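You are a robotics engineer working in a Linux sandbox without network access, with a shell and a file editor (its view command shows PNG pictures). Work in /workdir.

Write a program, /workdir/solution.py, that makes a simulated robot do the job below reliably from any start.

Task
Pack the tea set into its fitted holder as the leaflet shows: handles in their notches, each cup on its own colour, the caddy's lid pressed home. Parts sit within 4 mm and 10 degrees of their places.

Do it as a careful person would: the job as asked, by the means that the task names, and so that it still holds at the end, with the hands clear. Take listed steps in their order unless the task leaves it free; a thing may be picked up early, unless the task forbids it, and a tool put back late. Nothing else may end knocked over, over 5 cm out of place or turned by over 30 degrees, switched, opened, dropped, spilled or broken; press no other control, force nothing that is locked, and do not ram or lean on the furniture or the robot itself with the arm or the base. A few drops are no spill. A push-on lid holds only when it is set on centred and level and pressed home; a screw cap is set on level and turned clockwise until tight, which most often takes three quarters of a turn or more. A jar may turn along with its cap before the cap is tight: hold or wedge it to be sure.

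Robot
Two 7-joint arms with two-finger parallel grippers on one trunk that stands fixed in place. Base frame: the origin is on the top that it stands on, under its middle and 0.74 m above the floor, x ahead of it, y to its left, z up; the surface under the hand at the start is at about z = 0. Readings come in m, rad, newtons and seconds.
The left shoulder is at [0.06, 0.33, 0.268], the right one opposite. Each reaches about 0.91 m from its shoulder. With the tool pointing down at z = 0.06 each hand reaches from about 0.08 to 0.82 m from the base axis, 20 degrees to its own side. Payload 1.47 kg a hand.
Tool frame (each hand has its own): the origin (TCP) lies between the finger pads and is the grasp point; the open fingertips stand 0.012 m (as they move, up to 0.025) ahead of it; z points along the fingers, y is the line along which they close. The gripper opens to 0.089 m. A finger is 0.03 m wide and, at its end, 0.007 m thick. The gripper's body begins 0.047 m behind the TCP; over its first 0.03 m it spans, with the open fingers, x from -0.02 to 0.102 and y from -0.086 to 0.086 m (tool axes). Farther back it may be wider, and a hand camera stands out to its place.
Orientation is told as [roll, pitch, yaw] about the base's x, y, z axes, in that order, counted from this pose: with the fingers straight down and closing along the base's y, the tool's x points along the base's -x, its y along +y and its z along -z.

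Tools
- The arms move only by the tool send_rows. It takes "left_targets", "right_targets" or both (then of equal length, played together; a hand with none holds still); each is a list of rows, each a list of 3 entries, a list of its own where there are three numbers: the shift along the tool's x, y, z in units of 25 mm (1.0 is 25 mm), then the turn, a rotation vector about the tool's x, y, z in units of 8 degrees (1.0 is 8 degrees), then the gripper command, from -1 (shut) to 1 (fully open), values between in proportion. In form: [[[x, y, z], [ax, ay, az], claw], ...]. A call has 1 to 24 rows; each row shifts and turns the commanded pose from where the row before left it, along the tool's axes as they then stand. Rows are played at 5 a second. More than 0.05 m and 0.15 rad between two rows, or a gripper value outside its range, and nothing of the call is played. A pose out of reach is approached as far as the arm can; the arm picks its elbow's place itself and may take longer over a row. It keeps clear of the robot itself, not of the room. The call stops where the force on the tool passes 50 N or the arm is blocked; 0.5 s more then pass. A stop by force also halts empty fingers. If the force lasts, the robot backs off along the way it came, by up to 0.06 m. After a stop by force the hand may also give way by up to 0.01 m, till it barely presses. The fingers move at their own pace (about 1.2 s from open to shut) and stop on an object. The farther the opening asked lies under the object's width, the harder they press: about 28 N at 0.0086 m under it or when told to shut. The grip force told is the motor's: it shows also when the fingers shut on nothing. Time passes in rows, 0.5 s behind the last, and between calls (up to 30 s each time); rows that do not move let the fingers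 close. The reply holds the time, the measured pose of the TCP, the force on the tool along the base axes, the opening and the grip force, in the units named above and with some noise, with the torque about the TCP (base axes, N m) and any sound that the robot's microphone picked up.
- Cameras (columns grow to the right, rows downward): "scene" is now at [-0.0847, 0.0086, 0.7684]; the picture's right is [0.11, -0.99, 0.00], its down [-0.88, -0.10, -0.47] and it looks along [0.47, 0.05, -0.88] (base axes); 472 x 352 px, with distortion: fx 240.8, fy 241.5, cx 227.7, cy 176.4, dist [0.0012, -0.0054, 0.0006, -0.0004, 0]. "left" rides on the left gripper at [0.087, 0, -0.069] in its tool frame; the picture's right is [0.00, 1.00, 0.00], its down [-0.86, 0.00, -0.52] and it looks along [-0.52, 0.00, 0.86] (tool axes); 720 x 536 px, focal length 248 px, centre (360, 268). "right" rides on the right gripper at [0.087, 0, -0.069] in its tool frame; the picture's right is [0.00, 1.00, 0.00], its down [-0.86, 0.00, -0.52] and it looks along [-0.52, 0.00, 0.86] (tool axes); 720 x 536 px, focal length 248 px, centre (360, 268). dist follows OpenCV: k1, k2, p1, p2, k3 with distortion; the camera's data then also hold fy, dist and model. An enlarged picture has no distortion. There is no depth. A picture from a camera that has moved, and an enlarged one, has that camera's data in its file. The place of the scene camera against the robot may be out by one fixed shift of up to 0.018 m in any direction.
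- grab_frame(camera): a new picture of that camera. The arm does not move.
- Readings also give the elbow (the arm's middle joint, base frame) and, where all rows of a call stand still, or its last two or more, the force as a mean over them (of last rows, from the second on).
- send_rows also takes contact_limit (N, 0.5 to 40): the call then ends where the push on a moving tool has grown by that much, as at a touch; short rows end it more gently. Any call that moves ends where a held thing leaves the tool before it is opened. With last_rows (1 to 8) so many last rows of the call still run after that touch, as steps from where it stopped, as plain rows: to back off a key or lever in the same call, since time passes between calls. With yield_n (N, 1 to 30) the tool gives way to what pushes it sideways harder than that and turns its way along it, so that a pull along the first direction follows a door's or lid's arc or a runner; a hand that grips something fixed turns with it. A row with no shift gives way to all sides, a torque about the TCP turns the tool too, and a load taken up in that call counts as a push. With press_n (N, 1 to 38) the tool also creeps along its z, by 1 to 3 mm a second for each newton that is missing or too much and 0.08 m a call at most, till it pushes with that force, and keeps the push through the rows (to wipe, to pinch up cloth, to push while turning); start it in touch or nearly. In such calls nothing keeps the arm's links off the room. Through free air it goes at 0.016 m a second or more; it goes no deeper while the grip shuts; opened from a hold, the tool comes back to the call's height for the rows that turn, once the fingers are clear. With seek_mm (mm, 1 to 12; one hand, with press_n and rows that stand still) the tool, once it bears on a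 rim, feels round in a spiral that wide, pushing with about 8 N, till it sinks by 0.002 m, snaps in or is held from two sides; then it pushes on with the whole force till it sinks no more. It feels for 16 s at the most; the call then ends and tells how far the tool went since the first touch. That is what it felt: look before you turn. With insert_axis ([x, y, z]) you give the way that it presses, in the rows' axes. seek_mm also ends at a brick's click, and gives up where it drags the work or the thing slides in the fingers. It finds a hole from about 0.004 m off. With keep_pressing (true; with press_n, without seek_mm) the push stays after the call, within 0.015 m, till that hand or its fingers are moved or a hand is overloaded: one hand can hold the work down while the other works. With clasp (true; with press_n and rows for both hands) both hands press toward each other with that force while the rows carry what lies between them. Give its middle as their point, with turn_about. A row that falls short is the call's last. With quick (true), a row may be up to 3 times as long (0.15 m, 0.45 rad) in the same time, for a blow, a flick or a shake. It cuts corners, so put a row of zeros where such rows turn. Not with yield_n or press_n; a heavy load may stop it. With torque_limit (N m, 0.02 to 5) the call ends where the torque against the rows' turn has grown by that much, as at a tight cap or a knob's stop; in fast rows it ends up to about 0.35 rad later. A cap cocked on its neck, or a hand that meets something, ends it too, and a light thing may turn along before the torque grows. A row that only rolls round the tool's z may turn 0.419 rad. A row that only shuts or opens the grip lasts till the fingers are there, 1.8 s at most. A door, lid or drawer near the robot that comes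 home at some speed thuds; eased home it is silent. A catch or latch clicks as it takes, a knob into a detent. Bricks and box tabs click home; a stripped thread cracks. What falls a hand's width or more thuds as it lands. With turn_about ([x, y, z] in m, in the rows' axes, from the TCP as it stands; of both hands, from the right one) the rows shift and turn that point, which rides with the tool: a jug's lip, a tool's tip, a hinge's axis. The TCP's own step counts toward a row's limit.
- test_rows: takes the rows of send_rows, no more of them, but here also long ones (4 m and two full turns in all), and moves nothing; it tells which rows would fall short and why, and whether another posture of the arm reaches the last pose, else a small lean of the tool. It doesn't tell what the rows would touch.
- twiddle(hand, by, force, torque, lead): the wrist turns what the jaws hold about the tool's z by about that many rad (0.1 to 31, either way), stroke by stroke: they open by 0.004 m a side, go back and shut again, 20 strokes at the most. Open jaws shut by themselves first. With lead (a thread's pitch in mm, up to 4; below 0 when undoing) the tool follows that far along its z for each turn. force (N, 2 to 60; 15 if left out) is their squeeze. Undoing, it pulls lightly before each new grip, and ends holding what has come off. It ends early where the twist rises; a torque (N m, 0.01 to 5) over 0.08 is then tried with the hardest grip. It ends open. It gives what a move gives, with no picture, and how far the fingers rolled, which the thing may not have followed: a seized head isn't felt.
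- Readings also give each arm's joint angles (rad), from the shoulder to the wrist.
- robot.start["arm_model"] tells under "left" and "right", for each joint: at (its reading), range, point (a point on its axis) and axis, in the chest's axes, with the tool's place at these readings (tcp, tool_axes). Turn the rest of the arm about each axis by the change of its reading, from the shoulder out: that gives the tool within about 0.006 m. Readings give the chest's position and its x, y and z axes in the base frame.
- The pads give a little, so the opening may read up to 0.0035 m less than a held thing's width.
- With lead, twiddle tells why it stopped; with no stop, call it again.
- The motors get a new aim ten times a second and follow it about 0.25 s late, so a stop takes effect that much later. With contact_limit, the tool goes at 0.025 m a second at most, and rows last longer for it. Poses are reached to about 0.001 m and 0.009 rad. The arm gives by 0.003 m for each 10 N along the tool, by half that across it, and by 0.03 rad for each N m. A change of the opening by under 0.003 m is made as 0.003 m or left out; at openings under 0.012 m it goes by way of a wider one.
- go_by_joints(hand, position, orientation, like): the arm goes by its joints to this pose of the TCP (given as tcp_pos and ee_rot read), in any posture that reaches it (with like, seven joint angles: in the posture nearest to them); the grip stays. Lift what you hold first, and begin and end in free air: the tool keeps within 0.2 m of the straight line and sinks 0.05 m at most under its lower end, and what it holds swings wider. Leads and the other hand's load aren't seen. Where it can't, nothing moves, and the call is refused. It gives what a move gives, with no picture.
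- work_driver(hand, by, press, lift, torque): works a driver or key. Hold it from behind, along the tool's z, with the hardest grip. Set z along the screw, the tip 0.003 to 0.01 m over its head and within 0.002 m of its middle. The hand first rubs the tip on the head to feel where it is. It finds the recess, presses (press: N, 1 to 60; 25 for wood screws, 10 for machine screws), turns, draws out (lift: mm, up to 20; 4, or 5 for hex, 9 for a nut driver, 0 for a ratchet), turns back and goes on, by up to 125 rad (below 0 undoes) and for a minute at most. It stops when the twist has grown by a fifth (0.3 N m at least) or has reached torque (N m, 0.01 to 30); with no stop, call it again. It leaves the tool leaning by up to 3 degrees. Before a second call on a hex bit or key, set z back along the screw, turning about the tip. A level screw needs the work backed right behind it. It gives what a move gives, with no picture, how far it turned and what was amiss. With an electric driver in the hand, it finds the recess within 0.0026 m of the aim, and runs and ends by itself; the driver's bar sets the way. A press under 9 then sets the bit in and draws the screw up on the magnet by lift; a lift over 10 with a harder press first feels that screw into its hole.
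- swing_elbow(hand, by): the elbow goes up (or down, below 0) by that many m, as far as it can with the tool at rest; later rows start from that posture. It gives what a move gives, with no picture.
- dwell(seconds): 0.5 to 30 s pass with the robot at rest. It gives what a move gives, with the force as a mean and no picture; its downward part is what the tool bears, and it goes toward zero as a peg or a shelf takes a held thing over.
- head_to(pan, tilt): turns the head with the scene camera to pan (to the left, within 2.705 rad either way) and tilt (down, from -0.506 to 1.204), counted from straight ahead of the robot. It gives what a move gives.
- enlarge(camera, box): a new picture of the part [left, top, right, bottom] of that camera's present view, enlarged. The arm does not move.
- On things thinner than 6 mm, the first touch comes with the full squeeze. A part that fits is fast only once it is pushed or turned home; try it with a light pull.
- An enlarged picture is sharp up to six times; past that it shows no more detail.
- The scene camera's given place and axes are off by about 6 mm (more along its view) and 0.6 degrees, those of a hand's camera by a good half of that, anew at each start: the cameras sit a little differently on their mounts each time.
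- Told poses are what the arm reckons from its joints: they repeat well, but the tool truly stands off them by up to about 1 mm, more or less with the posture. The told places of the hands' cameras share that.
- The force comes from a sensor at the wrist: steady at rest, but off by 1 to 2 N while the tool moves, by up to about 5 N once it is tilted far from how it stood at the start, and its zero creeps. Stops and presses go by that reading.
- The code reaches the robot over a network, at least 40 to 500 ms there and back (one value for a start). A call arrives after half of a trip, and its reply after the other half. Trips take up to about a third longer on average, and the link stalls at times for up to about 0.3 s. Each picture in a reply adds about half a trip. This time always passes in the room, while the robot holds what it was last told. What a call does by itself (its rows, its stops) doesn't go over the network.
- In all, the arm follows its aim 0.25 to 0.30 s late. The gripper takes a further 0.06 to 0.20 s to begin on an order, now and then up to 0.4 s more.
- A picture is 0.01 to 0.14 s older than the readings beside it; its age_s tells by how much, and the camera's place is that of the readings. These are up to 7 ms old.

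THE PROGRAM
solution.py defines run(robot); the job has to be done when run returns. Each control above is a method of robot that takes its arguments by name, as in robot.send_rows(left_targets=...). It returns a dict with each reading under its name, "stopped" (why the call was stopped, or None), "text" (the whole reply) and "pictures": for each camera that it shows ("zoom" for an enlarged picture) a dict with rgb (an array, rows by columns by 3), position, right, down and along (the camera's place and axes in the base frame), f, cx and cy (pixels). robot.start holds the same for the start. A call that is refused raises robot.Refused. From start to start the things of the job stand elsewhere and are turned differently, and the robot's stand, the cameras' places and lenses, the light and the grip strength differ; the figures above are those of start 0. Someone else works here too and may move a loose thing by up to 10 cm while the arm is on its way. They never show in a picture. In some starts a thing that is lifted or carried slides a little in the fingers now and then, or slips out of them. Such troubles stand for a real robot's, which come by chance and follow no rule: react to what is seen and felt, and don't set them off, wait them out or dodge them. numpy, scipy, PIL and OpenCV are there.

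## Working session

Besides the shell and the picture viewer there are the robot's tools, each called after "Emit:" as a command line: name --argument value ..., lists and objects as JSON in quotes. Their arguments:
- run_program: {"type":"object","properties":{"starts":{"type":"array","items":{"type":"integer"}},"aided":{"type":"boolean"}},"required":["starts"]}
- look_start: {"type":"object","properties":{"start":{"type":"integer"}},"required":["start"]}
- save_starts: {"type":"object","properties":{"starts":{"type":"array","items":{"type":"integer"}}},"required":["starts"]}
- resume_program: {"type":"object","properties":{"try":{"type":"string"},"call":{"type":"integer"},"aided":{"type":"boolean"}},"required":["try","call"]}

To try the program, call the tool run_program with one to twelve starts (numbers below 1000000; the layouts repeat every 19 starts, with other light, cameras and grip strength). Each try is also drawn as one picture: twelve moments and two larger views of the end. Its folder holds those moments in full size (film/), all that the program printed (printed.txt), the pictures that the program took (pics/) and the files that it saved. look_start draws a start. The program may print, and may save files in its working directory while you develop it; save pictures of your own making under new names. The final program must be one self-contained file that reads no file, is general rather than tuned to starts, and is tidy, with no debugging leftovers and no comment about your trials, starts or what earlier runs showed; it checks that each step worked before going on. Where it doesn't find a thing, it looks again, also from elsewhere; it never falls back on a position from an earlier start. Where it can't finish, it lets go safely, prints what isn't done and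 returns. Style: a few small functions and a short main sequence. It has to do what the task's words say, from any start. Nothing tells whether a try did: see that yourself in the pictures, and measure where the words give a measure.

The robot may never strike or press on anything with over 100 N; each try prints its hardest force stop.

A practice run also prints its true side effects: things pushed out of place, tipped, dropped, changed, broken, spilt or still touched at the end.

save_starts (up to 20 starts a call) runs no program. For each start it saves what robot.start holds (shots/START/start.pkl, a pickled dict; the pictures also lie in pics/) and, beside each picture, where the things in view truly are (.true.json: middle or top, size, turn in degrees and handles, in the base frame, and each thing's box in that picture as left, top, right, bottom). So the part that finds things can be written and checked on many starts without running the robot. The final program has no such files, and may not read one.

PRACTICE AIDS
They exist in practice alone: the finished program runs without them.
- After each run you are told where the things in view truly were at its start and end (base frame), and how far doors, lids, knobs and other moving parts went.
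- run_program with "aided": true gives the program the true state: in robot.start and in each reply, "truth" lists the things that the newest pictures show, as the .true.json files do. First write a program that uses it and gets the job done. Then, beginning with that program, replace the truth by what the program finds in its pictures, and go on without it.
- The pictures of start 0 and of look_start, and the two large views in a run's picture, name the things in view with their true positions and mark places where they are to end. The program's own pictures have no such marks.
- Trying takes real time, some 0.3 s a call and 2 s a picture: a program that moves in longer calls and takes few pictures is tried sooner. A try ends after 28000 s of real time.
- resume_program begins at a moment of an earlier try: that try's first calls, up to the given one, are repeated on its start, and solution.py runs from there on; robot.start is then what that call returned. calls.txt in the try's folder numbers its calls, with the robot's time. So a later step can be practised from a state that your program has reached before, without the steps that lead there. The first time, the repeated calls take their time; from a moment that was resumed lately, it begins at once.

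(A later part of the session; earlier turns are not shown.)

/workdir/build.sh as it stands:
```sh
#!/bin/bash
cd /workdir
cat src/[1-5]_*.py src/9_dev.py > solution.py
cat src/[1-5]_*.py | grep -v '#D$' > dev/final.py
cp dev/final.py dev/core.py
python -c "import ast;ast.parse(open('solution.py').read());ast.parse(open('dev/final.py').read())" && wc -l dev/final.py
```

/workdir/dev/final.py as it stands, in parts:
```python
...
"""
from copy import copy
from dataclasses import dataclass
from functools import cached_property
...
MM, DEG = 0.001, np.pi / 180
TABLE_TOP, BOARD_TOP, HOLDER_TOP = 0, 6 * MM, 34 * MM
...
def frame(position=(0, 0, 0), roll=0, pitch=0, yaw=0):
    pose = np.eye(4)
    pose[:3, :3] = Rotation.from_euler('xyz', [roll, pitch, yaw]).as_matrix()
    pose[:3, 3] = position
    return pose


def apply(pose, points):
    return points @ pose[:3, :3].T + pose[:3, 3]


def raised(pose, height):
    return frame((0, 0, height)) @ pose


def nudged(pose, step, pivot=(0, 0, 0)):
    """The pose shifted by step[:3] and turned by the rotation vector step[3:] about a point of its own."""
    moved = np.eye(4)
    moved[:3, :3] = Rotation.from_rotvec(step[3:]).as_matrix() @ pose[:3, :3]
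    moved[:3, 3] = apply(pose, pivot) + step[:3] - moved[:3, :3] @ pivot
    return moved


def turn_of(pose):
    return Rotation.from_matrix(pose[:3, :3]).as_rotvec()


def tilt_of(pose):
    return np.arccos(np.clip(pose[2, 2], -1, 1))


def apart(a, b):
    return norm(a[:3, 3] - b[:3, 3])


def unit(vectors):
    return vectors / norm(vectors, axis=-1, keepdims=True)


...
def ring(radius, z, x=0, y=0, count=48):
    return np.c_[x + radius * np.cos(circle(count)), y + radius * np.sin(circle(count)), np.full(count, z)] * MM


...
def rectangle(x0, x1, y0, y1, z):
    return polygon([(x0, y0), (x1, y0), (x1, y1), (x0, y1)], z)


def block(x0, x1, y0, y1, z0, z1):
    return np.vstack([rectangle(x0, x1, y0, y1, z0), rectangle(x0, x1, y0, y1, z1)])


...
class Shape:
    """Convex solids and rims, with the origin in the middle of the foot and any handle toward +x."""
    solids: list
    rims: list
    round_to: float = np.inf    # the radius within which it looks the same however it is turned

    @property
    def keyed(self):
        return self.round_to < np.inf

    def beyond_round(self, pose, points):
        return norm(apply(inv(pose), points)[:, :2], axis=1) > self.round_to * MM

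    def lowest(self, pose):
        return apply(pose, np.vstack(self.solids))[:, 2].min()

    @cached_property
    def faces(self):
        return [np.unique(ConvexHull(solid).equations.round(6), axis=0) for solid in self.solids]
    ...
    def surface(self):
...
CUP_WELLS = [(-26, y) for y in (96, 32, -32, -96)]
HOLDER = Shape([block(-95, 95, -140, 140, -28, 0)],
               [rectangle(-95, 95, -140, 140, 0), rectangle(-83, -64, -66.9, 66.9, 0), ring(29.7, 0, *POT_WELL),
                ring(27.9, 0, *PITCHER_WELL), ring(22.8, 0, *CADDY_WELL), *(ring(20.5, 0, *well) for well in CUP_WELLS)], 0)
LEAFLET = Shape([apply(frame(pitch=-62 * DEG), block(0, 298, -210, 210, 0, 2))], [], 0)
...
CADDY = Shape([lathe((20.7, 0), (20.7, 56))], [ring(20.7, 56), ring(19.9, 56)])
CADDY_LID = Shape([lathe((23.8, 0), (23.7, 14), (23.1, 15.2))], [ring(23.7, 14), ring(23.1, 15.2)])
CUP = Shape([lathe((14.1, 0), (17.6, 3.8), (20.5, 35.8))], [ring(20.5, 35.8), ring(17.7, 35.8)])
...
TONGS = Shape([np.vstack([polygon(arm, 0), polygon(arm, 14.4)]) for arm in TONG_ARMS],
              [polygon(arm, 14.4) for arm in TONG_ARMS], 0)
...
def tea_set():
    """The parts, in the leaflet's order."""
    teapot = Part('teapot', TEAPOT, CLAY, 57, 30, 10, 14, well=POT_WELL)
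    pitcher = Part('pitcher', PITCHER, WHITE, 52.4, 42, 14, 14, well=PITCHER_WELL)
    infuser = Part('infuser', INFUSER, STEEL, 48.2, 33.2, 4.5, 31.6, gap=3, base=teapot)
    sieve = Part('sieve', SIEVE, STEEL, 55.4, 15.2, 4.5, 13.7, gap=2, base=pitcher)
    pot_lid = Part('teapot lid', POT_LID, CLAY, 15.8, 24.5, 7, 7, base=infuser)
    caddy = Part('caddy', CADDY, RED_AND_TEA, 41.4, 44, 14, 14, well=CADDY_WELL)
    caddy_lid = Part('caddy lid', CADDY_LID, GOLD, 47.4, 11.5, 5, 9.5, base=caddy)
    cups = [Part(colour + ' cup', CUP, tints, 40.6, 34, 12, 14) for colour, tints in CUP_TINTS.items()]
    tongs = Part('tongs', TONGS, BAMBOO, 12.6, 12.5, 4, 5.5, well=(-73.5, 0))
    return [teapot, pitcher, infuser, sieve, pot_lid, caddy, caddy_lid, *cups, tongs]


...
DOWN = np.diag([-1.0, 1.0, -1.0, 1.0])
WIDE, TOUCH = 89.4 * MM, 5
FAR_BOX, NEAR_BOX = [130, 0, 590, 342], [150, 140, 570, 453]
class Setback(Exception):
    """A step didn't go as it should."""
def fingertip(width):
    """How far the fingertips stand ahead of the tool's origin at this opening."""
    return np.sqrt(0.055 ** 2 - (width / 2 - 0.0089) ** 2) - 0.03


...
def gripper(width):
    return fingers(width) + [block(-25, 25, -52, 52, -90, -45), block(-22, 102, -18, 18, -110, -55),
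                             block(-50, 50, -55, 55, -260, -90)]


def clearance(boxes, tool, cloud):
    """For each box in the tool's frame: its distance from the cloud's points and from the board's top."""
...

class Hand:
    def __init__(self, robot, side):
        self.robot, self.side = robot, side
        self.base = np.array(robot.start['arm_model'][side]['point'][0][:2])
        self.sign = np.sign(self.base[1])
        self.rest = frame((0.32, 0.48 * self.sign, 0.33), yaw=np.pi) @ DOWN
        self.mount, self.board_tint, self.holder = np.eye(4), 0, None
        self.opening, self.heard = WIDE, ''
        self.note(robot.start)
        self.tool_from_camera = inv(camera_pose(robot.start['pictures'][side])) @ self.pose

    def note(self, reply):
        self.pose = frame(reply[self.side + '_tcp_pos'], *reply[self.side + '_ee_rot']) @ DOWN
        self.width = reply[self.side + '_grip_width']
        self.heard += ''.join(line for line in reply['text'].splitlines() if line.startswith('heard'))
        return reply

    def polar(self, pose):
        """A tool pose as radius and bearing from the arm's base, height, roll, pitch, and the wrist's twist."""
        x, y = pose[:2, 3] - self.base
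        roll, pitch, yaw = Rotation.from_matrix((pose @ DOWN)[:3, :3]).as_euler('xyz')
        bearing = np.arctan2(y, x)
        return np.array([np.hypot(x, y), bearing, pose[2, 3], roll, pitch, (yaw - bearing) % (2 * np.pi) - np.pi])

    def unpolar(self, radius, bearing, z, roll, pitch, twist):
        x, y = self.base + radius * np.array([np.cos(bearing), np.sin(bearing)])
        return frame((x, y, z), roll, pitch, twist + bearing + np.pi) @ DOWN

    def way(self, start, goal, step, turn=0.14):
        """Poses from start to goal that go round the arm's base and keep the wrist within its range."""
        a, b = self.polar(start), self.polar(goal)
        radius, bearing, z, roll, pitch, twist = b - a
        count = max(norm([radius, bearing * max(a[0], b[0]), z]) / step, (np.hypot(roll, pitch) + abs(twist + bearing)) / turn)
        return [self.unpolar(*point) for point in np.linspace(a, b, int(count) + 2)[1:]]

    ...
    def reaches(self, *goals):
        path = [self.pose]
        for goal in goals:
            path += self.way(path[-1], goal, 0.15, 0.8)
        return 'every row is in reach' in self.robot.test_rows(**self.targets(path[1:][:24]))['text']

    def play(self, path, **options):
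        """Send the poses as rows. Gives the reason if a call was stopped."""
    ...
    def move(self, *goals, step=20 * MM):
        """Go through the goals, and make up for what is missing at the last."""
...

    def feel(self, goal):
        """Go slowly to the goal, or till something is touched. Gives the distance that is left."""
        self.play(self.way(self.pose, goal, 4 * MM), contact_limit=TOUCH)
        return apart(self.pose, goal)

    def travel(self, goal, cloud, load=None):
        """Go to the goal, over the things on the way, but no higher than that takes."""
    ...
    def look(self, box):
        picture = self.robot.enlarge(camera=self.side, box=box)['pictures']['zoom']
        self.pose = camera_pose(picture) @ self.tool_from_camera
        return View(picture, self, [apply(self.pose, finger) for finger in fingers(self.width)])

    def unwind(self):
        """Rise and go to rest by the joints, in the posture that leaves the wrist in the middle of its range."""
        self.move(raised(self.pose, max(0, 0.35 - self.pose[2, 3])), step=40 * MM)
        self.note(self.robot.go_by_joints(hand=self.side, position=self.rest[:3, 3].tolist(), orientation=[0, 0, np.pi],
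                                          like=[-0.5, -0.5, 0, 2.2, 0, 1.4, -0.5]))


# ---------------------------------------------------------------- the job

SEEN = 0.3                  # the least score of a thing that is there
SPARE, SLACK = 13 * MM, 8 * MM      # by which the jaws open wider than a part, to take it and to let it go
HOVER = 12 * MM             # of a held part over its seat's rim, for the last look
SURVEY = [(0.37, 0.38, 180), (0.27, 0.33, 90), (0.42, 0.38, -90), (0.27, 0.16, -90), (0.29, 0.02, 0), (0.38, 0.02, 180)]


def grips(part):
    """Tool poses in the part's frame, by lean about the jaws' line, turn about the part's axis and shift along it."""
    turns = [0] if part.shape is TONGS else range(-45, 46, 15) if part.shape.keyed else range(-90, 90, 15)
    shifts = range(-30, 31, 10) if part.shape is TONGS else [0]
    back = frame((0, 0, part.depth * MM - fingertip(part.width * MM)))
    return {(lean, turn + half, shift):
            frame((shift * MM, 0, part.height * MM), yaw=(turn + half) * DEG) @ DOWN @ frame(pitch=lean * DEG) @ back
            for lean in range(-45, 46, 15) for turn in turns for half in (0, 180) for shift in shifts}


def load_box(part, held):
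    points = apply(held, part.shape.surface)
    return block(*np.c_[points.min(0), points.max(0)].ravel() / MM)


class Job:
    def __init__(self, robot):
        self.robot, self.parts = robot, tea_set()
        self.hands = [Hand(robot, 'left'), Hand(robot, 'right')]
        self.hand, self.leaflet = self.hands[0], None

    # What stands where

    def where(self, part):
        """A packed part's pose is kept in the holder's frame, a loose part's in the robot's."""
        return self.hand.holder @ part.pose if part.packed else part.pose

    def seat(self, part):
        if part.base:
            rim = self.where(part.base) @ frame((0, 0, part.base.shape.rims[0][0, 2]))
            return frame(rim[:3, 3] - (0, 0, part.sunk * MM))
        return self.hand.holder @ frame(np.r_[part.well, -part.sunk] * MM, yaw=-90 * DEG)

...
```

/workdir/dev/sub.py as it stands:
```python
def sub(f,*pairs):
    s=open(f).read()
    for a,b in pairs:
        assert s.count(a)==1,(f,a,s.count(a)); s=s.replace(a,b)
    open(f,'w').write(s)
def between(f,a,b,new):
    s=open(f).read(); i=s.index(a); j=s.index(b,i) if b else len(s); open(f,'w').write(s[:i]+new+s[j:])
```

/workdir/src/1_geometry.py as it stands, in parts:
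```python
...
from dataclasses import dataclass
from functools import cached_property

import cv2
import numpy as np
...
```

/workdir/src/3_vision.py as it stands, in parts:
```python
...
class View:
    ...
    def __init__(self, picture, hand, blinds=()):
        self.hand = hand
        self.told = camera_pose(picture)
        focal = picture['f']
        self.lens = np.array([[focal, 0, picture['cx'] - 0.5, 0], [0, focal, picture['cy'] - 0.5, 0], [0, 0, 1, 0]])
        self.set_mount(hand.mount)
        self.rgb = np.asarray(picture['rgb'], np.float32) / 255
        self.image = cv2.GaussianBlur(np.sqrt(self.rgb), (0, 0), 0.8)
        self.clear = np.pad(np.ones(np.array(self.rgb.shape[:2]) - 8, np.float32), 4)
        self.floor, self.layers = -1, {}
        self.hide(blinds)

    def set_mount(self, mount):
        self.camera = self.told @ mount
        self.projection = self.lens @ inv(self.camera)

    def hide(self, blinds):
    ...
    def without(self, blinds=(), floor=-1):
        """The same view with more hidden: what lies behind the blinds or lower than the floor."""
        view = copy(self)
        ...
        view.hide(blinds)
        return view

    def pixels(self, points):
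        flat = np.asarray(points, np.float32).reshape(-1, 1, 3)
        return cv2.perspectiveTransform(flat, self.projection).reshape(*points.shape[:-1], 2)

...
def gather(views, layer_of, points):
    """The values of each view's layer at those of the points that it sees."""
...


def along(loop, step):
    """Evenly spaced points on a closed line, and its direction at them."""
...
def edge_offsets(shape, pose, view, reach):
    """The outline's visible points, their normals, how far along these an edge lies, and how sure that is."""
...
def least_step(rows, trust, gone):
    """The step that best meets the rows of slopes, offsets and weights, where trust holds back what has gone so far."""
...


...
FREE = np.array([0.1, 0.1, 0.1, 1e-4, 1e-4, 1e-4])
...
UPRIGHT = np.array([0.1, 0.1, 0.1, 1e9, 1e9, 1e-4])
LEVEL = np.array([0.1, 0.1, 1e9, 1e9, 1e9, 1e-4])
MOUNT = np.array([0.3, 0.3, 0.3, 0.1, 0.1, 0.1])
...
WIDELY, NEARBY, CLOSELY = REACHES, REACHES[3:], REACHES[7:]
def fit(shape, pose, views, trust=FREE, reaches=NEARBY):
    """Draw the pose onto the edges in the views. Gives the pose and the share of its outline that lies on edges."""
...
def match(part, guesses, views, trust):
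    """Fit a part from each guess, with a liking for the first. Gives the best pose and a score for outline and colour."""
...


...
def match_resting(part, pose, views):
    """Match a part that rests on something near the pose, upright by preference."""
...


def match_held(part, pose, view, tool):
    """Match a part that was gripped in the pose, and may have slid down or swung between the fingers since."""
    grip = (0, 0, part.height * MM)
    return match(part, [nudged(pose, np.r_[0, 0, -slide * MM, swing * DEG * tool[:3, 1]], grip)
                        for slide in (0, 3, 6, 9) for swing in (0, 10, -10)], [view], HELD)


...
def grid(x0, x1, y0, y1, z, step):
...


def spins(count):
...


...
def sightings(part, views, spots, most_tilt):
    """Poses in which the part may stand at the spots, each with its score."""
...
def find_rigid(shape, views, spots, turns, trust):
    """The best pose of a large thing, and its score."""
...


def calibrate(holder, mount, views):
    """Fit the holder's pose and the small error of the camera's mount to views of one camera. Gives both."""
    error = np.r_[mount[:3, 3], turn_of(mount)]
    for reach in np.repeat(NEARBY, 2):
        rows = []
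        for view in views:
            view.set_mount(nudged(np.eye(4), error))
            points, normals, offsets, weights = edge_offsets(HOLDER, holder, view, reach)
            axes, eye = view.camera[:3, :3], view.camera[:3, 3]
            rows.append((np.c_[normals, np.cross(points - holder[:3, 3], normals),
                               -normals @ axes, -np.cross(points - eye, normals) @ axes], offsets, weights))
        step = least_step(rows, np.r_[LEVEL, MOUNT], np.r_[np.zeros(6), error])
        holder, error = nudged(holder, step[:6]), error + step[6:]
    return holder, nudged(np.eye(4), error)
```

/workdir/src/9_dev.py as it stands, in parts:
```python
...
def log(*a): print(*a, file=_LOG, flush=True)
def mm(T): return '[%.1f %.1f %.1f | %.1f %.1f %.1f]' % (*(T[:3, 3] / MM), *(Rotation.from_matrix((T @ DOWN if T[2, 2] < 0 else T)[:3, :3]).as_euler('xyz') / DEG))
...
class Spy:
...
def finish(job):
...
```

```bash
cd /workdir && python - <<'EOF'
import sys; sys.path.insert(0,'dev')
from sub import *
sub('src/1_geometry.py',("from copy import copy\n","from contextlib import suppress\nfrom copy import copy\n"))
sub('src/2_shapes.py',("12.6, 12.5, 4, 5.5,","12.6, 12.5, 4.5, 5.5,"))
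sub('src/3_vision.py',
("        self.set_mount(hand.mount)\n",""),
("""    def set_mount(self, mount):
        self.camera = self.told @ mount
        self.projection = self.lens @ inv(self.camera)
""","""    @property
    def camera(self):
        return self.told @ self.hand.mount
"""),
("cv2.perspectiveTransform(flat, self.projection)","cv2.perspectiveTransform(flat, self.lens @ inv(self.camera))"),
("for slide in (0, 3, 6, 9) for","for slide in range(0, 13, 3) for"))
between('src/3_vision.py','def calibrate(',None,'''def calibrate(hand, holder, views):
    """Fit the holder's pose and the small error of the camera's mount to views of one hand. Gives the holder's pose."""
    error = np.r_[hand.mount[:3, 3], turn_of(hand.mount)]
    for reach in np.repeat(NEARBY, 2):
        rows = []
        for view in views:
            points, normals, offsets, weights = edge_offsets(HOLDER, holder, view, reach)
            axes, eye = view.camera[:3, :3], view.camera[:3, 3]
            rows.append((np.c_[normals, np.cross(points - holder[:3, 3], normals),
                               -normals @ axes, -np.cross(points - eye, normals) @ axes], offsets, weights))
        step = least_step(rows, np.r_[LEVEL, MOUNT], np.r_[np.zeros(6), error])
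        holder, error = nudged(holder, step[:6]), error + step[6:]
        hand.mount = nudged(np.eye(4), error)
    return holder


''')
sub('src/4_hand.py',
("""        self.mount, self.board_tint, self.holder = np.eye(4), 0, None
        self.opening, self.heard = WIDE, ''
""","""        self.mount, self.board_tint = np.eye(4), None
        self.opening, self.held, self.heard = WIDE, None, ''
"""),
("""        self.width = reply[self.side + '_grip_width']
""","""        self.width = reply[self.side + '_grip_width']
        self.wound = abs(reply[self.side + '_joint angles'][2]) > 0.5
"""),
("""    def polar(self, pose):""","""    @property
    def holds(self):
        return self.opening == 0 and self.width > 4 * MM

    def polar(self, pose):"""),
("""class Hand:
""","""def backed(tool, distance):
    \"\"\"The tool drawn back as nearly upward as it can be while a thing stays between its jaws.\"\"\"
    return frame(distance * unit((0, 0, 1) - tool[2, 1] * tool[:3, 1])) @ tool


class Hand:
"""),
("""    def feel(self, goal):""","""    def rise(self, height, step=10 * MM):
        self.play(self.way(self.pose, raised(self.pose, max(height, 0)), step))

    def feel(self, goal):"""),
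("""        self.move(raised(self.pose, max(0, 0.35 - self.pose[2, 3])), step=40 * MM)
        self.note(self.robot.go_by_joints(hand=self.side, position=self.rest[:3, 3].tolist(), orientation=[0, 0, np.pi],
                                          like=[-0.5, -0.5, 0, 2.2, 0, 1.4, -0.5]))
""","""        self.rise(self.rest[2, 3] - self.pose[2, 3], 40 * MM)
        with suppress(self.robot.Refused):
            self.note(self.robot.go_by_joints(hand=self.side, position=self.rest[:3, 3].tolist(),
                                              orientation=[0, 0, np.pi], like=[-0.5, -0.5, 0, 2.2, 0, 1.4, -0.5]))
        log('   unwound', self.side, mm(self.pose), self.wound)  #D
"""),
("in the posture that leaves the wrist in the middle of its range","in the posture that leaves them all room to turn"))
open('src/5_job.py','w').write('''# ---------------------------------------------------------------- the job

SEEN = 0.3                          # the least score of a thing that is there
SPARE, SLACK = 13 * MM, 8 * MM      # by which the jaws open wider than a part, to take it and to let it go
HOVER = 12 * MM                     # of a held part over its seat's rim, for the last look
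SURVEY = [(0.37, 0.38, 180), (0.27, 0.33, 90), (0.42, 0.38, -90), (0.27, 0.16, -90), (0.29, 0.02, 0), (0.38, 0.02, 180)]
HOLDER_SPOTS = grid(0.2, 0.5, -0.25, 0.25, HOLDER_TOP, 7 * MM)
ATTEMPTS = 6


def grips(part):
    """Tool poses in the part's frame, by lean about the jaws' line, turn about the part's axis and shift along it."""
    turns = [0] if part.shape is TONGS else range(-45, 46, 15) if part.shape.keyed else range(-90, 90, 15)
    shifts = range(-30, 31, 10) if part.shape is TONGS else [0]
    back = frame((0, 0, part.depth * MM - fingertip(part.width * MM)))
    return {(lean, turn + half, shift):
            frame((shift * MM, 0, part.height * MM), yaw=(turn + half) * DEG) @ DOWN @ frame(pitch=lean * DEG) @ back
            for lean in range(-45, 46, 15) for turn in turns for half in (0, 180) for shift in shifts}


def load_box(part, held):
    points = apply(held, part.shape.surface)
    return block(*np.c_[points.min(0), points.max(0)].ravel() / MM)


class Job:
    def __init__(self, robot):
        self.parts, self.hands = tea_set(), [Hand(robot, 'left'), Hand(robot, 'right')]
        self.hand, self.holder, self.leaflet = self.hands[1], None, None

    # What stands where

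    def where(self, part):
        """A packed part's pose is kept in the holder's frame, a loose part's in the robot's."""
        return self.holder @ part.pose if part.packed else part.pose

    def seat(self, part):
        if part.base:
            rim = self.where(part.base) @ frame((0, 0, part.base.shape.rims[0][0, 2]))
            return frame(rim[:3, 3] - (0, 0, part.sunk * MM))
        return self.holder @ frame(np.r_[part.well, -part.sunk] * MM, yaw=-90 * DEG)

    def sits(self, part):
        off = inv(self.seat(part)) @ part.pose
        return norm(off[:3, 3]) < 3.5 * MM and (norm(turn_of(off)) if part.shape.keyed else tilt_of(off)) < 8 * DEG

    def cloud(self, but=None):
        things = [(HOLDER, self.holder), (LEAFLET, self.leaflet)]
        things += [(part.shape, self.where(part)) for part in self.parts if part is not but]
        return np.vstack([np.zeros((0, 3))] + [apply(pose, shape.surface) for shape, pose in things if pose is not None])

    def on_holder(self, spots, margin=0):
        return (np.abs(apply(inv(self.holder), spots))[:, :2] < np.add((0.095, 0.14), margin)).all(1)

    def rest(self):
        hand = self.hand
        hand.rise(0.2 - hand.pose[2, 3], 40 * MM)
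        hand.opening = WIDE
        with suppress(Setback):
            hand.travel(hand.rest, self.cloud())
        hand.unwind()

    def use(self, hand):
        if hand is not self.hand or hand.wound:
            self.rest()
        self.hand = hand
        return hand

    # Finding things

    def view_from(self, pose, box=FAR_BOX):
        self.hand.travel(pose, self.cloud())
        return self.hand.look(box)

    def calibrate(self, views):
        """Find the holder in two views that face each other, and calibrate the hand's camera on it."""
        hand = self.hand
        (first, score), (second, _) = (find_rigid(HOLDER, [view], HOLDER_SPOTS, spins(80), FREE) for view in views)
        if score < SEEN or apart(first, second) > 0.04:
            raise Setback('the holder was not found')
        holder = frame((*(first + second)[:2, 3] / 2, HOLDER_TOP), yaw=np.arctan2(first[1, 0], first[0, 0]))
        hand.mount = inv(views[0].told) @ holder @ inv(first) @ views[0].camera
        self.holder = calibrate(hand, holder, views)
        close = [self.view_from(self.holder @ frame((0, 0, 0.11), yaw=yaw * hand.sign * DEG) @ DOWN, NEAR_BOX)
                 for yaw in (90, -90)]
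        self.holder = calibrate(hand, self.holder, views + close)
        board = apply(self.holder, along(rectangle(-110, 110, -180, 180, -28), 5 * MM)[0])
        hand.board_tint = np.median(gather(views, lambda view: view.tint, board), axis=0)
        log('holder', hand.side, mm(self.holder), 'mount', mm(hand.mount), '%.2f' % score)  #D

    def find_holder(self, views, blinds=()):
        """Measure where the holder is now: it is loose."""
        packed = [apply(self.where(part), solid) for part in self.parts if part.packed for solid in part.shape.solids]
        masked = [view.without([*packed, *blinds]) for view in views]
        found = fit(HOLDER, self.holder, masked, UPRIGHT)
        if found[1] < SEEN + 0.1:
            found = max(found, find_rigid(HOLDER, views, HOLDER_SPOTS, spins(80), LEVEL), key=by_score)
        log('refit', mm(found[0]), '%.2f' % found[1])  #D
        if found[1] < SEEN:
            raise Setback('the holder was not found')
        self.holder = found[0]

    def share_wells(self, views):
        """Give each cup the well of its colour."""
        cups = [part for part in self.parts if part.shape is CUP]
        floors = [apply(self.holder, ring(4, -cups[0].sunk, *well)) for well in CUP_WELLS]
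        likeness = [[gather(views, lambda view: view.likeness(cup.tints), floor).mean() for floor in floors] for cup in cups]
        for cup, well in zip(cups, linear_sum_assignment(likeness, maximize=True)[1]):
            cup.well = CUP_WELLS[well]

    def assign(self, parts, found):
        """Share the places of the sightings among the parts, so that their scores add up to the most. Gives those seen."""
        places, best = [], {}
        for part, pose, score in sorted((sighting for sighting in found if sighting[2] > SEEN), key=lambda s: -s[2]):
            middle = apply(pose, part.shape.surface.mean(0))[:2]
            place = next((k for k, other in enumerate(places) if norm(middle - other) < 0.03), len(places))
            places += [middle] * (place == len(places))
            best.setdefault((parts.index(part), place), (score, pose))
        scores = [[best.get((row, place), [0])[0] for place in range(len(places))] for row in range(len(parts))]
        pairs = [pair for pair in zip(*linear_sum_assignment(scores, maximize=True)) if pair in best]
        for row, place in pairs:
            parts[row].pose = best[row, place][1]
            log('found', parts[row].name, mm(parts[row].pose), '%.2f' % best[row, place][0])  #D
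        return [parts[row] for row, _ in pairs]

    def survey(self, height):
        """Look over the table with both hands for the holder, the leaflet and the parts that are not packed."""
        loose, found, all_views = [part for part in self.parts if not part.packed], [], []
        for hand in self.hands[::-1]:
            self.use(hand).opening = WIDE
            views = [self.view_from(frame((x, y * hand.sign, height), yaw=yaw * hand.sign * DEG) @ DOWN) for x, y, yaw in SURVEY]
            if hand.board_tint is None:
                self.calibrate(views[-2:])
            else:
                self.find_holder(views[-2:])
            spots = grid(0.04, 0.6, -0.03, 0.64, 3 * MM, 2.5 * MM) * (1, hand.sign, 1)
            spots = spots[~self.on_holder(spots, 0.01)]
            found += [(part, pose, score) for part in loose for pose, score in sightings(part, views, spots, 24)
                      if abs(part.shape.lowest(pose) - BOARD_TOP / 2) < 6 * MM]
            all_views += views
        self.assign(loose, found)
        if self.leaflet is None:
            self.share_wells(all_views[-2:])
            self.leaflet, _ = find_rigid(LEAFLET, all_views, grid(0.4, 0.7, -0.3, 0.3, 0, 7 * MM),
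                                         [frame(yaw=yaw * DEG) for yaw in range(-30, 31, 3)], LEVEL)
            log('leaflet', mm(self.leaflet), _)  #D

    def look_round(self, part):
        """Look for a part from three sides of the place where it was last, however it may lie. Tells if it was seen."""
        near = part.pose
        hand = self.use(min(self.hands, key=lambda hand: norm(near[:2, 3] - hand.base)))
        hand.opening = WIDE
        radius, bearing = hand.polar(near)[:2]
        views = [self.view_from(hand.unpolar(max(radius, 0.24), bearing, 0.22, 0, 0, twist * DEG)) for twist in (-80, 0, 80)]
        with suppress(Setback):
            self.find_holder(views)
        x, y = near[:2, 3]
        spots = grid(x - 0.15, x + 0.15, y - 0.15, y + 0.15, 3 * MM, 2.5 * MM)
        upper = self.on_holder(spots)
        spots = np.vstack([spots[~upper]] + [spots[upper] * (1, 1, 0) + (0, 0, HOLDER_TOP - sunk) for sunk in (0, 0.012)])
        taken = np.array([apply(self.where(other), other.shape.surface.mean(0)) for other in self.parts
                          if other is not part and other.pose is not None]).reshape(-1, 3)
        found = [(pose, score) for pose, score in sightings(part, views, spots, 180) if part.shape.lowest(pose) > -4 * MM
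                 and (norm(taken - apply(pose, part.shape.surface.mean(0)), axis=1) > 0.025).all()]
        found += [match_resting(part, near, views), match(part, [self.seat(part)], views, LEVEL)]
        for pose, score in found: log('   seen', mm(pose), '%.2f' % score)  #D
        return self.assign([part], [(part, *sighting) for sighting in found])

    def find(self, part, attempt):
        """Look as widely as it takes: the more often a part has failed, the less the old views are trusted."""
        if attempt:
            self.rest()
        if part.pose is None or attempt > 1:
            self.survey(0.3 - 0.06 * (attempt % 2))
        if part.pose is None:
            raise Setback('it was not found')
        if attempt and not self.look_round(part):
            raise Setback('it was not found')

    # Choosing a grip

    def costs(self, part, pose, spare):
        """For each grip that has room with the part at the pose: how awkward it is."""
        cloud = np.vstack([self.cloud(but=part), apply(pose, part.shape.surface)])
        local = apply(inv(pose), cloud)
        cloud = cloud[(norm(local[:, :2], axis=1) > (part.width / 2 + 5) * MM) & (norm(local, axis=1) < 0.3)]
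        boxes, costs = gripper(part.width * MM + spare), {}
        for (lean, turn, shift), grip in grips(part).items():
            tool = pose @ grip
            twist, wrist = abs(self.hand.polar(tool)[5]), self.hand.polar(tool @ frame((0, 0, -0.2)))[0]
            if twist < 160 * DEG and wrist > 0.14 and min(room := clearance(boxes, tool, cloud)) > 1.5 * MM:
                costs[lean, turn, shift] = (np.maximum(6 * MM / room - 0.4, 0).sum() + (abs(lean) + abs(shift)) / 30
                                            + (twist / (150 * DEG)) ** 4 + max(0, 0.2 - wrist) / 0.03 + abs(tool[2, 1])
                                            + part.shape.keyed * (1 + np.cos(turn * DEG)) / 4)
        return costs

    def plan(self, part):
        """Choose the hand and its grip, and how the part is to be turned in its seat for this grip to have room."""
        table, seat = grips(part), self.seat(part)
        for hand in sorted(self.hands, key=lambda hand: norm(part.pose[:2, 3] - hand.base)):
            self.use(hand)
            picks, puts = self.costs(part, part.pose, SPARE), self.costs(part, raised(seat, part.gap * MM), SLACK)
            pairs = [(picks[a] + puts[b], a, b) for a in picks for b in puts
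                     if a == b or a[0] == b[0] and not part.shape.keyed]
            tried, out_of_reach = 0, set()
            for cost, a, b in sorted(pairs):
                if a in out_of_reach or tried > 40:
                    continue
                tried += 1
                pick, put = part.pose @ table[a], seat @ table[b]
                if not hand.reaches(backed(pick, 0.06), pick):
                    out_of_reach.add(a)
                elif hand.reaches(raised(pick, 0.03), raised(put, 0.05), put):
                    log('plan', part.name, hand.side, a, b, '%.2f %.2f' % (picks[a], puts[b]), 'tries', tried)  #D
                    return table[a], frame(yaw=(b[1] - a[1]) * DEG)
        raise Setback('no grip has room')

    # Handling a part

    def pick(self, part, grip):
        """Look at the part from close by, grip it and lift it."""
        hand = self.hand
        hand.opening = part.width * MM + SPARE
        pose, score = match_resting(part, part.pose, [self.view_from(backed(part.pose @ grip, 0.06), NEAR_BOX)])
        log('close', part.name, mm(pose), 'moved', mm(inv(part.pose) @ pose), '%.2f' % score)  #D
        if score < SEEN or apart(pose, part.pose) > 6 * MM:
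            raise Setback('it is not where it was')
        part.pose = pose
        hand.move(backed(pose @ grip, 0.045))
        if hand.feel(pose @ grip) > 3 * MM:
            raise Setback('the fingers met something')
        hand.grip(0)
        if abs(hand.width - part.width * MM) > 4.5 * MM:
            raise Setback('the grip missed it')
        hand.gripped = hand.held = inv(hand.pose) @ pose
        hand.move(raised(hand.pose, 15 * MM), step=8 * MM)
        self.measure(part)

    def measure(self, part):
        """See how the part sits in the hand. Gives the view."""
        hand = self.hand
        view = hand.look(NEAR_BOX)
        pose, score = match_held(part, hand.pose @ hand.gripped, view, hand.pose)
        log('held', part.name, mm(inv(hand.pose) @ pose), 'slid', mm(inv(hand.held) @ inv(hand.pose) @ pose), '%.2f' % score)  #D
        if not hand.holds or score < SEEN / 2:
            raise Setback('it is not in the hand as it should be')
        hand.held = inv(hand.pose) @ pose
        return view

    def line_up(self, part, spin):
        """Carry the part over its seat, and look at both till they agree."""
        hand = self.hand
        for _ in range(4):
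            hover = raised(self.seat(part) @ spin @ inv(hand.held), part.sunk * MM + HOVER)
            if apart(hand.pose, hover) > 8 * MM:
                hand.travel(hover, self.cloud(but=part), load_box(part, hand.held))
            else:
                hand.move(hover)
            view = self.measure(part)
            self.find_holder([view], [apply(hand.pose @ hand.held, solid) for solid in part.shape.solids])
            off = inv(raised(self.seat(part) @ spin, part.sunk * MM + HOVER)) @ hand.pose @ hand.held
            log('hover', mm(self.holder), 'off', mm(off))  #D
            if norm(off[:3, 3]) < 2 * MM and norm(turn_of(off)) < 3 * DEG:
                return

    def put(self, part, spin):
        """Lower the part into its seat by touch. If it keeps catching on the rim, feel round for the seat."""
        hand = self.hand
        for attempt in range(3):
            self.line_up(part, spin)
            seated = self.seat(part) @ spin @ inv(hand.held)
            deep_enough = seated[2, 3] + (part.gap + 3) * MM
            hand.move(raised(seated, (part.sunk + 5) * MM))
            hand.feel(raised(seated, (part.gap or -4) * MM))
            if attempt and hand.pose[2, 3] > deep_enough:
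                hand.play([hand.pose] * 2, press_n=6, seek_mm=4, insert_axis=(-hand.pose[2, :3]).tolist())
            log('lowered', part.name, mm(inv(self.seat(part) @ spin) @ hand.pose @ hand.held))  #D
            if hand.pose[2, 3] < deep_enough or not hand.holds:
                return
            hand.move(raised(seated, part.sunk * MM + HOVER), step=8 * MM)
        raise Setback('it does not go into its seat')

    def put_back(self, part):
        """Set the part down where it was taken."""
        hand = self.hand
        with suppress(Setback):
            hand.travel(raised(part.pose @ inv(hand.held), 0.02), self.cloud(but=part), load_box(part, hand.held))
        if hand.holds:
            hand.feel(raised(hand.pose, -4 * MM - part.shape.lowest(hand.pose @ hand.held)))

    def let_go(self, part):
        hand = self.hand
        if hand.held is not None:
            part.pose, hand.held = hand.pose @ hand.held, None
        if hand.holds:
            hand.grip(max(hand.width, part.width * MM) + SLACK)
        hand.rise(0.05)

    def carry(self, part):
        grip, spin = self.plan(part)
        try:
            self.pick(part, grip)
            self.put(part, spin)
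        except Setback:
            if self.hand.holds and self.hand.held is not None:
                self.put_back(part)
            raise
        finally:
            self.let_go(part)

    def check(self, part):
        """See that the part sits in its seat."""
        seat = self.seat(part)
        view = self.hand.look(NEAR_BOX).without(floor=seat[2, 3] + part.sunk * MM)
        part.pose, score = match(part, [seat], [view], LEVEL)
        log('check', part.name, mm(inv(seat) @ part.pose), '%.2f' % score)  #D
        if score < SEEN or not self.sits(part):
            raise Setback('it does not sit in its seat')

    def press(self, lid):
        """Push the lid home with the shut fingertips on its middle, till it snaps."""
        hand = self.hand
        top = self.seat(lid)[:3, 3] + (0, 0, lid.shape.surface[:, 2].max() + fingertip(0))
        tool = hand.unpolar(*hand.polar(frame(top))[:3], 0, 0, hand.polar(hand.pose)[5])
        hand.grip(0)
        for _ in range(3):
            hand.move(raised(tool, 0.05), raised(tool, 0.015))
            hand.feel(raised(tool, -4 * MM))
            hand.play([hand.pose] * 15, press_n=38)
            hand.rise(0.035)
            if any('snap' in either.heard for either in self.hands):
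                return
        raise Setback('it does not snap home')

    def pack(self, part):
        if not self.sits(part):
            self.carry(part)
            self.check(part)
        if part.shape is CADDY_LID:
            self.press(part)
        part.pose = inv(self.holder) @ (part.pose if part.shape is CADDY else self.seat(part))
        part.packed = True


def run(robot):
    robot = Spy(robot)  #D
    job = Job(robot)
    for hand in job.hands:
        hand.unwind()
    for part in job.parts:
        for attempt in range(ATTEMPTS):
            if part.packed or part.base and not part.base.packed:
                break
            try:
                job.find(part, attempt)
                job.pack(part)
            except (Setback, robot.Refused) as setback:
                print(f'{part.name}: {setback}')
                log('SETBACK', part.name, setback)  #D
    job.rest()
    left = [part.name for part in job.parts if not part.packed]
    print('Not packed: ' + ', '.join(left) if left else 'The tea set is packed.')
    finish(job)  #D
''')
sub('src/4_hand.py',("self.opening, self.held, self.heard = WIDE, None, ''","self.opening, self.heard = WIDE, ''\n        self.gripped = self.held = None     # a part's pose in the tool's frame: as gripped, and as last seen"))
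EOF
./build.sh; python -m pyflakes dev/final.py 2>&1 | head
```

```text
985 dev/final.py
python3.13: No module named pyflakes
```

```bash
cd /workdir && python - <<'EOF'
import sys; sys.path.insert(0,'dev')
from sub import *
sub('src/1_geometry.py',("from functools import cached_property\n","from functools import cached_property\nfrom itertools import cycle\n"))
sub('src/5_job.py',
("""        self.hand, self.holder, self.leaflet = self.hands[1], None, None
""","""        self.hand, self.holder, self.leaflet = self.hands[1], None, None
        self.survey_heights = cycle((0.3, 0.24))
"""),
("def survey(self, height):","def survey(self):"),
("""        loose, found, all_views = [part for part in self.parts if not part.packed], [], []
""","""        loose, found, all_views = [part for part in self.parts if not part.packed], [], []
        height = next(self.survey_heights)
"""),
("self.survey(0.3 - 0.06 * (attempt % 2))","self.survey()"),
('''        """Set the part down where it was taken."""
        hand = self.hand
        with suppress(Setback):
            hand.travel(raised(part.pose @ inv(hand.held), 0.02), self.cloud(but=part), load_box(part, hand.held))
        if hand.holds:
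''','''        """Set the part down where it was taken, if it is still in the hand."""
        hand = self.hand
        hand.grip(0)
        if hand.holds:
            with suppress(Setback):
                hand.travel(raised(part.pose @ inv(hand.held), 0.02), self.cloud(but=part), load_box(part, hand.held))
'''),
("if self.hand.holds and self.hand.held is not None:","if self.hand.held is not None:"))
EOF
./build.sh
```

```text
989 dev/final.py
```

Emit:
run_program --starts '[44,46]' --aided true

```text
start 44: the program ran to its end; ended at 898 s after 464 calls; force stops 0; side effects: none; picture: runs/015_start44/film.png
truly, at the start (base frame, m): clay teapot middle [0.425, 0.201, 0.032], turned 110.0 degrees; deep infuser middle [0.405, 0.389, 0.021], turned 120.0 degrees; clay teapot lid middle [0.181, 0.197, 0.017], turned -168.0 degrees; white pitcher middle [0.313, 0.282, 0.035], turned -145.0 degrees; shallow sieve middle [0.183, 0.293, 0.012], turned 151.0 degrees; small white cup middle [0.331, -0.407, 0.024], turned 24.0 degrees; small green cup middle [0.378, -0.302, 0.024], turned -167.0 degrees; small blue cup middle [0.218, -0.291, 0.024], turned -137.0 degrees; small yellow cup middle [0.374, -0.197, 0.024], turned -162.0 degrees; red tea caddy middle [0.459, -0.239, 0.034], turned -77.0 degrees; bamboo tongs middle [0.478, 0.001, 0.014], turned -90.0 degrees; gold caddy lid middle [0.517, -0.325, 0.012], turned -24.0 degrees; tea set leaflet middle [0.625, -0.02, 0.133], turned -90.0 degrees; fitted tea holder middle [0.32, -0.02, 0.02], turned -90.0 degrees; tea board middle [0.35, -0.02, 0.003], turned -90.0 degrees
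truly, at the end (base frame, m): clay teapot middle [0.368, 0.061, 0.046], turned -92.0 degrees; deep infuser middle [0.368, 0.062, 0.058], turned -29.0 degrees; clay teapot lid middle [0.367, 0.062, 0.082], turned 177.0 degrees; white pitcher middle [0.368, -0.046, 0.049], turned -90.0 degrees; shallow sieve middle [0.369, -0.041, 0.073], turned 84.0 degrees; small white cup middle [0.294, 0.076, 0.038], turned 85.0 degrees; small green cup middle [0.294, 0.012, 0.038], turned -91.0 degrees; small blue cup middle [0.294, -0.052, 0.038], turned -16.0 degrees; small yellow cup middle [0.295, -0.117, 0.038], turned 63.0 degrees; red tea caddy middle [0.369, -0.122, 0.048], turned -17.0 degrees; bamboo tongs middle [0.247, -0.022, 0.036], turned -90.0 degrees; gold caddy lid middle [0.369, -0.122, 0.072], turned 38.0 degrees
pitcher: it is not in the hand as it should be
pitcher: it is not in the hand as it should be
The tea set is packed.

start 46: the program ran to its end; ended at 745 s after 368 calls; force stops 0; side effects: none; picture: runs/015_start46/film.png
truly, at the start (base frame, m): clay teapot middle [0.396, 0.181, 0.032], turned 180.0 degrees; deep infuser middle [0.325, 0.372, 0.024], turned -166.0 degrees; clay teapot lid middle [0.487, 0.342, 0.02], turned 91.0 degrees; white pitcher middle [0.308, 0.286, 0.035], turned -107.0 degrees; shallow sieve middle [0.18, 0.298, 0.012], turned 32.0 degrees; small white cup middle [0.48, -0.404, 0.024], turned 27.0 degrees; small green cup middle [0.452, -0.279, 0.024], turned 33.0 degrees; small blue cup middle [0.243, -0.382, 0.024], turned -114.0 degrees; small yellow cup middle [0.35, -0.23, 0.024], turned -90.0 degrees; red tea caddy middle [0.475, -0.144, 0.034], turned 3.0 degrees; bamboo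 tongs middle [0.465, -0.02, 0.014], turned -90.0 degrees; gold caddy lid middle [0.367, -0.338, 0.014], turned 50.0 degrees; tea set leaflet middle [0.625, -0.02, 0.133], turned -90.0 degrees; fitted tea holder middle [0.32, -0.02, 0.02], turned -90.0 degrees; tea board middle [0.35, -0.02, 0.003], turned -90.0 degrees
truly, at the end (base frame, m): clay teapot middle [0.369, 0.06, 0.046], turned -90.0 degrees; deep infuser middle [0.369, 0.062, 0.058], turned 104.0 degrees; clay teapot lid middle [0.369, 0.061, 0.082], turned 76.0 degrees; white pitcher middle [0.369, -0.047, 0.049], turned -89.0 degrees; shallow sieve middle [0.369, -0.042, 0.073], turned -14.0 degrees; small white cup middle [0.295, 0.077, 0.038], turned 56.0 degrees; small green cup middle [0.296, 0.012, 0.038], turned 136.0 degrees; small blue cup middle [0.294, -0.051, 0.038], turned -69.0 degrees; small yellow cup middle [0.295, -0.116, 0.038], turned -151.0 degrees; red tea caddy middle [0.369, -0.122, 0.048], turned 33.0 degrees; bamboo tongs middle [0.247, -0.021, 0.036], turned -90.0 degrees; gold caddy lid middle [0.369, -0.122, 0.072], turned 64.0 degrees
caddy lid: the grip missed it
caddy lid: no grip has room
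The tea set is packed.
```

```bash
cd /workdir; ./H 015_start44 20 70 | cut -c1-140; echo; ./H 015_start46 | grep -n -A32 "check caddy \[" | cut -c1-140
```

```text
83:refit [319.5 -20.3 34.2 | -0.0 -0.0 -0.2] 0.59
84:hover [319.5 -20.3 34.2 | -0.0 -0.0 -0.2] off [-0.1 0.7 0.6 | -0.1 -0.1 0.5]
87:lowered teapot [-0.6 0.1 0.3 | -0.1 0.0 -0.3]
91:check teapot [-0.7 0.5 0.0 | -0.0 0.0 0.2] 0.66
96:plan pitcher left (0, 210, 0) (0, 210, 0) 0.28 0.03 tries 1
99:close pitcher [316.8 284.8 6.1 | -0.1 0.2 -145.0] moved [0.5 0.2 -0.2 | -0.2 0.0 0.1] 0.68
105:held pitcher [1.0 -0.5 49.6 | -0.6 0.0 -150.0] slid [0.3 -0.5 0.1 | 0.3 0.1 -0.3] 0.45
109:held pitcher [8.0 -0.8 60.7 | -5.0 -9.2 -149.9] slid [6.0 3.6 -11.1 | 4.4 -9.2 0.0] 0.22
110:refit [320.1 -20.0 34.3 | -0.0 -0.0 -0.0] 0.61
111:hover [320.1 -20.0 34.3 | -0.0 -0.0 -0.0] off [8.3 4.7 -9.4 | 4.8 -9.8 0.0]
114:held pitcher [-4.1 -0.9 60.9 | 5.4 10.8 -152.1] slid [-10.4 -5.8 2.1 | -10.3 20.1 0.5] 0.12
121:SETBACK pitcher it is not in the hand as it should be
132:refit [319.7 -19.7 34.1 | -0.0 -0.0 -0.0] 0.69
139:found pitcher [377.0 317.8 6.0 | -0.1 -0.2 82.2] 0.73
144:plan pitcher left (0, 165, 0) (0, 165, 0) 0.06 0.03 tries 1
147:close pitcher [377.0 318.1 6.0 | -0.1 -0.1 81.8] moved [0.2 0.1 0.0 | 0.0 0.1 -0.4] 0.58
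153:held pitcher [-0.6 -0.0 49.3 | -0.0 0.2 165.2] slid [-0.3 0.0 0.2 | 0.1 0.2 0.0] 0.46
157:held pitcher [0.3 -0.5 62.3 | -0.9 2.0 164.5] slid [1.0 0.2 -12.9 | 0.9 1.8 0.7] 0.22
158:refit [319.2 -20.4 34.2 | 0.0 -0.0 -0.0] 0.65
159:hover [319.2 -20.4 34.2 | 0.0 -0.0 -0.0] off [0.5 -1.6 -13.5 | 0.9 1.6 0.5]
162:held pitcher [-0.3 -0.4 61.1 | -0.6 2.4 164.5] slid [-0.7 0.1 1.1 | -0.3 0.4 -0.0] 0.21
163:refit [319.0 -20.5 34.3 | 0.0 -0.0 0.0] 0.66
164:hover [319.0 -20.5 34.3 | 0.0 -0.0 0.0] off [-1.1 0.9 1.5 | -0.2 0.8 0.0]
167:held pitcher [-8.2 0.2 60.3 | -2.5 11.3 164.8] slid [-7.7 1.6 0.5 | 2.0 8.9 -0.3] 0.18
168:refit [319.1 -20.3 34.3 | 0.0 -0.0 0.0] 0.65
169:hover [319.1 -20.3 34.3 | 0.0 -0.0 0.0] off [-7.5 1.5 0.7 | 1.8 8.5 -0.3]
172:held pitcher [-0.1 -0.1 49.4 | -0.2 0.9 164.2] slid [5.6 -1.3 12.3 | -2.5 -10.4 1.0] 0.12
179:SETBACK pitcher it is not in the hand as it should be
203:refit [319.5 -20.1 33.9 | 0.0 -0.0 -0.1] 0.64
223:refit [319.1 -19.7 34.1 | 0.0 -0.0 0.0] 0.65
224:found pitcher [379.1 324.4 6.1 | -0.3 -0.1 83.3] 0.69
225:found infuser [404.2 384.1 5.0 | -17.4 0.3 -0.9] 0.65
226:found sieve [185.1 293.5 4.3 | -0.8 -13.0 -0.0] 0.59
227:found teapot lid [184.6 197.4 3.7 | 0.1 -14.6 0.0] 0.56
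228:found caddy [459.5 -239.4 6.1 | -0.0 0.2 0.0] 0.77
229:found caddy lid [516.1 -325.4 3.6 | 0.0 8.5 0.1] 0.69
230:found white cup [330.8 -407.0 6.1 | -0.4 -0.1 0.0] 0.79
231:found green cup [378.0 -302.1 6.0 | 0.1 -0.0 0.0] 0.76
232:found blue cup [218.8 -290.5 6.2 | 0.2 -1.2 -0.0] 0.75
233:found yellow cup [374.2 -196.8 6.1 | 0.3 -0.1 -0.0] 0.81
234:found tongs [478.6 0.5 6.6 | 1.0 -0.3 -90.4] 0.73
241:refit [318.9 -19.8 33.9 | 0.0 -0.0 0.1] 0.73
248:found pitcher [379.0 324.7 5.9 | -0.1 -0.3 82.9] 0.73
249:plan pitcher left (0, 165, 0) (0, 165, 0) 0.05 0.03 tries 1
252:close pitcher [379.1 324.8 6.0 | -0.0 -0.1 82.9] moved [0.1 -0.1 0.1 | 0.1 0.2 -0.0] 0.56
258:held pitcher [-0.0 -0.3 50.7 | -0.3 -0.4 164.9] slid [-0.3 -0.2 0.2 | 0.2 -0.1 -0.3] 0.48
262:held pitcher [-0.1 -0.2 50.6 | -0.2 -0.2 164.7] slid [-0.1 -0.0 0.1 | -0.1 0.2 0.2] 0.57
263:refit [319.0 -20.3 34.2 | 0.0 -0.0 0.0] 0.60
264:hover [319.0 -20.3 34.2 | 0.0 -0.0 0.0] off [-0.8 -1.0 -1.3 | 0.2 0.3 0.5]
267:lowered pitcher [0.1 0.3 0.2 | 0.1 -0.0 -0.0]
271:check pitcher [0.1 0.5 0.0 | 0.0 0.0 0.1] 0.69

63:206:check caddy [-1.0 0.7 -0.0 | 0.0 0.0 0.0] 0.75
64-211:plan caddy lid right (0, 165, 0) (0, 240, 0) 0.53 0.00 tries 1
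65-214:close caddy lid [367.0 -338.7 6.6 | -1.3 0.4 -0.0] moved [0.3 0.2 0.2 | -1.5 -0.3 -0.0] 0.70
66-219:SETBACK caddy lid the grip missed it
67-230:refit [319.5 -20.1 33.4 | -0.0 -0.0 0.1] 0.75
68-235:found caddy lid [314.9 -301.5 21.3 | -0.3 -0.4 -0.1] 0.75
69-240:SETBACK caddy lid no grip has room
70-264:refit [320.3 -21.0 34.1 | -0.0 -0.0 0.1] 0.64
71-284:refit [320.0 -20.3 34.0 | -0.0 -0.0 -0.3] 0.66
72-285:found caddy lid [314.9 -301.5 6.3 | 0.4 0.2 -0.1] 0.74
73-286:found white cup [480.0 -404.4 6.2 | -0.1 -0.6 0.0] 0.81
74-287:found green cup [451.5 -279.5 6.3 | 0.3 0.1 0.0] 0.73
75-288:found blue cup [243.3 -382.6 6.2 | 0.2 -1.2 0.0] 0.69
76-289:found yellow cup [349.9 -231.0 6.4 | -0.2 -0.5 0.0] 0.75
77-290:found tongs [465.0 -20.7 6.9 | 0.3 0.5 -89.9] 0.63
78-301:refit [319.6 -20.3 32.9 | -0.0 -0.0 0.1] 0.70
79-305:found caddy lid [314.4 -301.5 6.5 | -1.4 1.3 -0.1] 0.77
80-306:plan caddy lid right (0, 225, 0) (0, 240, 0) 0.58 0.00 tries 1
81-309:close caddy lid [315.2 -300.2 6.7 | 2.2 -0.7 -0.1] moved [0.8 1.3 0.3 | 3.6 -2.0 -0.0] 0.62
82-315:held caddy lid [0.3 0.1 29.4 | 0.7 0.3 -135.3] slid [0.5 -0.4 -0.3 | -0.7 0.2 0.0] 0.50
83-318:held caddy lid [0.4 0.1 29.3 | 1.3 0.6 -135.3] slid [0.0 0.1 0.1 | -0.6 0.3 -0.0] 0.61
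84-319:refit [319.9 -20.7 34.1 | -0.0 -0.0 0.1] 0.63
85-320:hover [319.9 -20.7 34.1 | -0.0 -0.0 0.1] off [-0.2 0.9 -0.8 | -0.5 0.5 0.3]
86-323:lowered caddy lid [0.6 0.2 -0.4 | -0.1 -0.1 0.3]
87-327:check caddy lid [0.4 -0.0 -0.0 | 0.0 -0.0 0.0] 0.76
88-333:plan white cup right (0, 165, 0) (0, -75, 0) 0.00 0.54 tries 1
89-336:close white cup [479.7 -404.4 6.1 | -0.2 -0.1 0.0] moved [-0.3 0.1 -0.2 | -0.1 0.5 0.0] 0.76
90-342:held white cup [-0.6 -0.1 45.7 | -0.5 0.1 165.1] slid [-0.1 0.1 0.3 | 0.2 0.1 -0.0] 0.60
91-346:held white cup [-0.6 -0.1 45.7 | -0.4 0.2 165.1] slid [-0.0 -0.1 0.0 | -0.1 0.1 0.0] 0.58
92-347:refit [320.9 -20.0 34.5 | -0.0 -0.0 0.2] 0.58
93-348:hover [320.9 -20.0 34.5 | -0.0 -0.0 0.2] off [-2.5 0.2 0.4 | 0.2 0.1 -0.2]
94-351:held white cup [-0.6 -0.1 45.7 | -0.4 0.2 165.1] slid [0.0 0.0 0.0 | 0.0 -0.0 -0.0] 0.61
95-352:refit [321.0 -20.2 34.5 | -0.0 -0.0 0.2] 0.58
```

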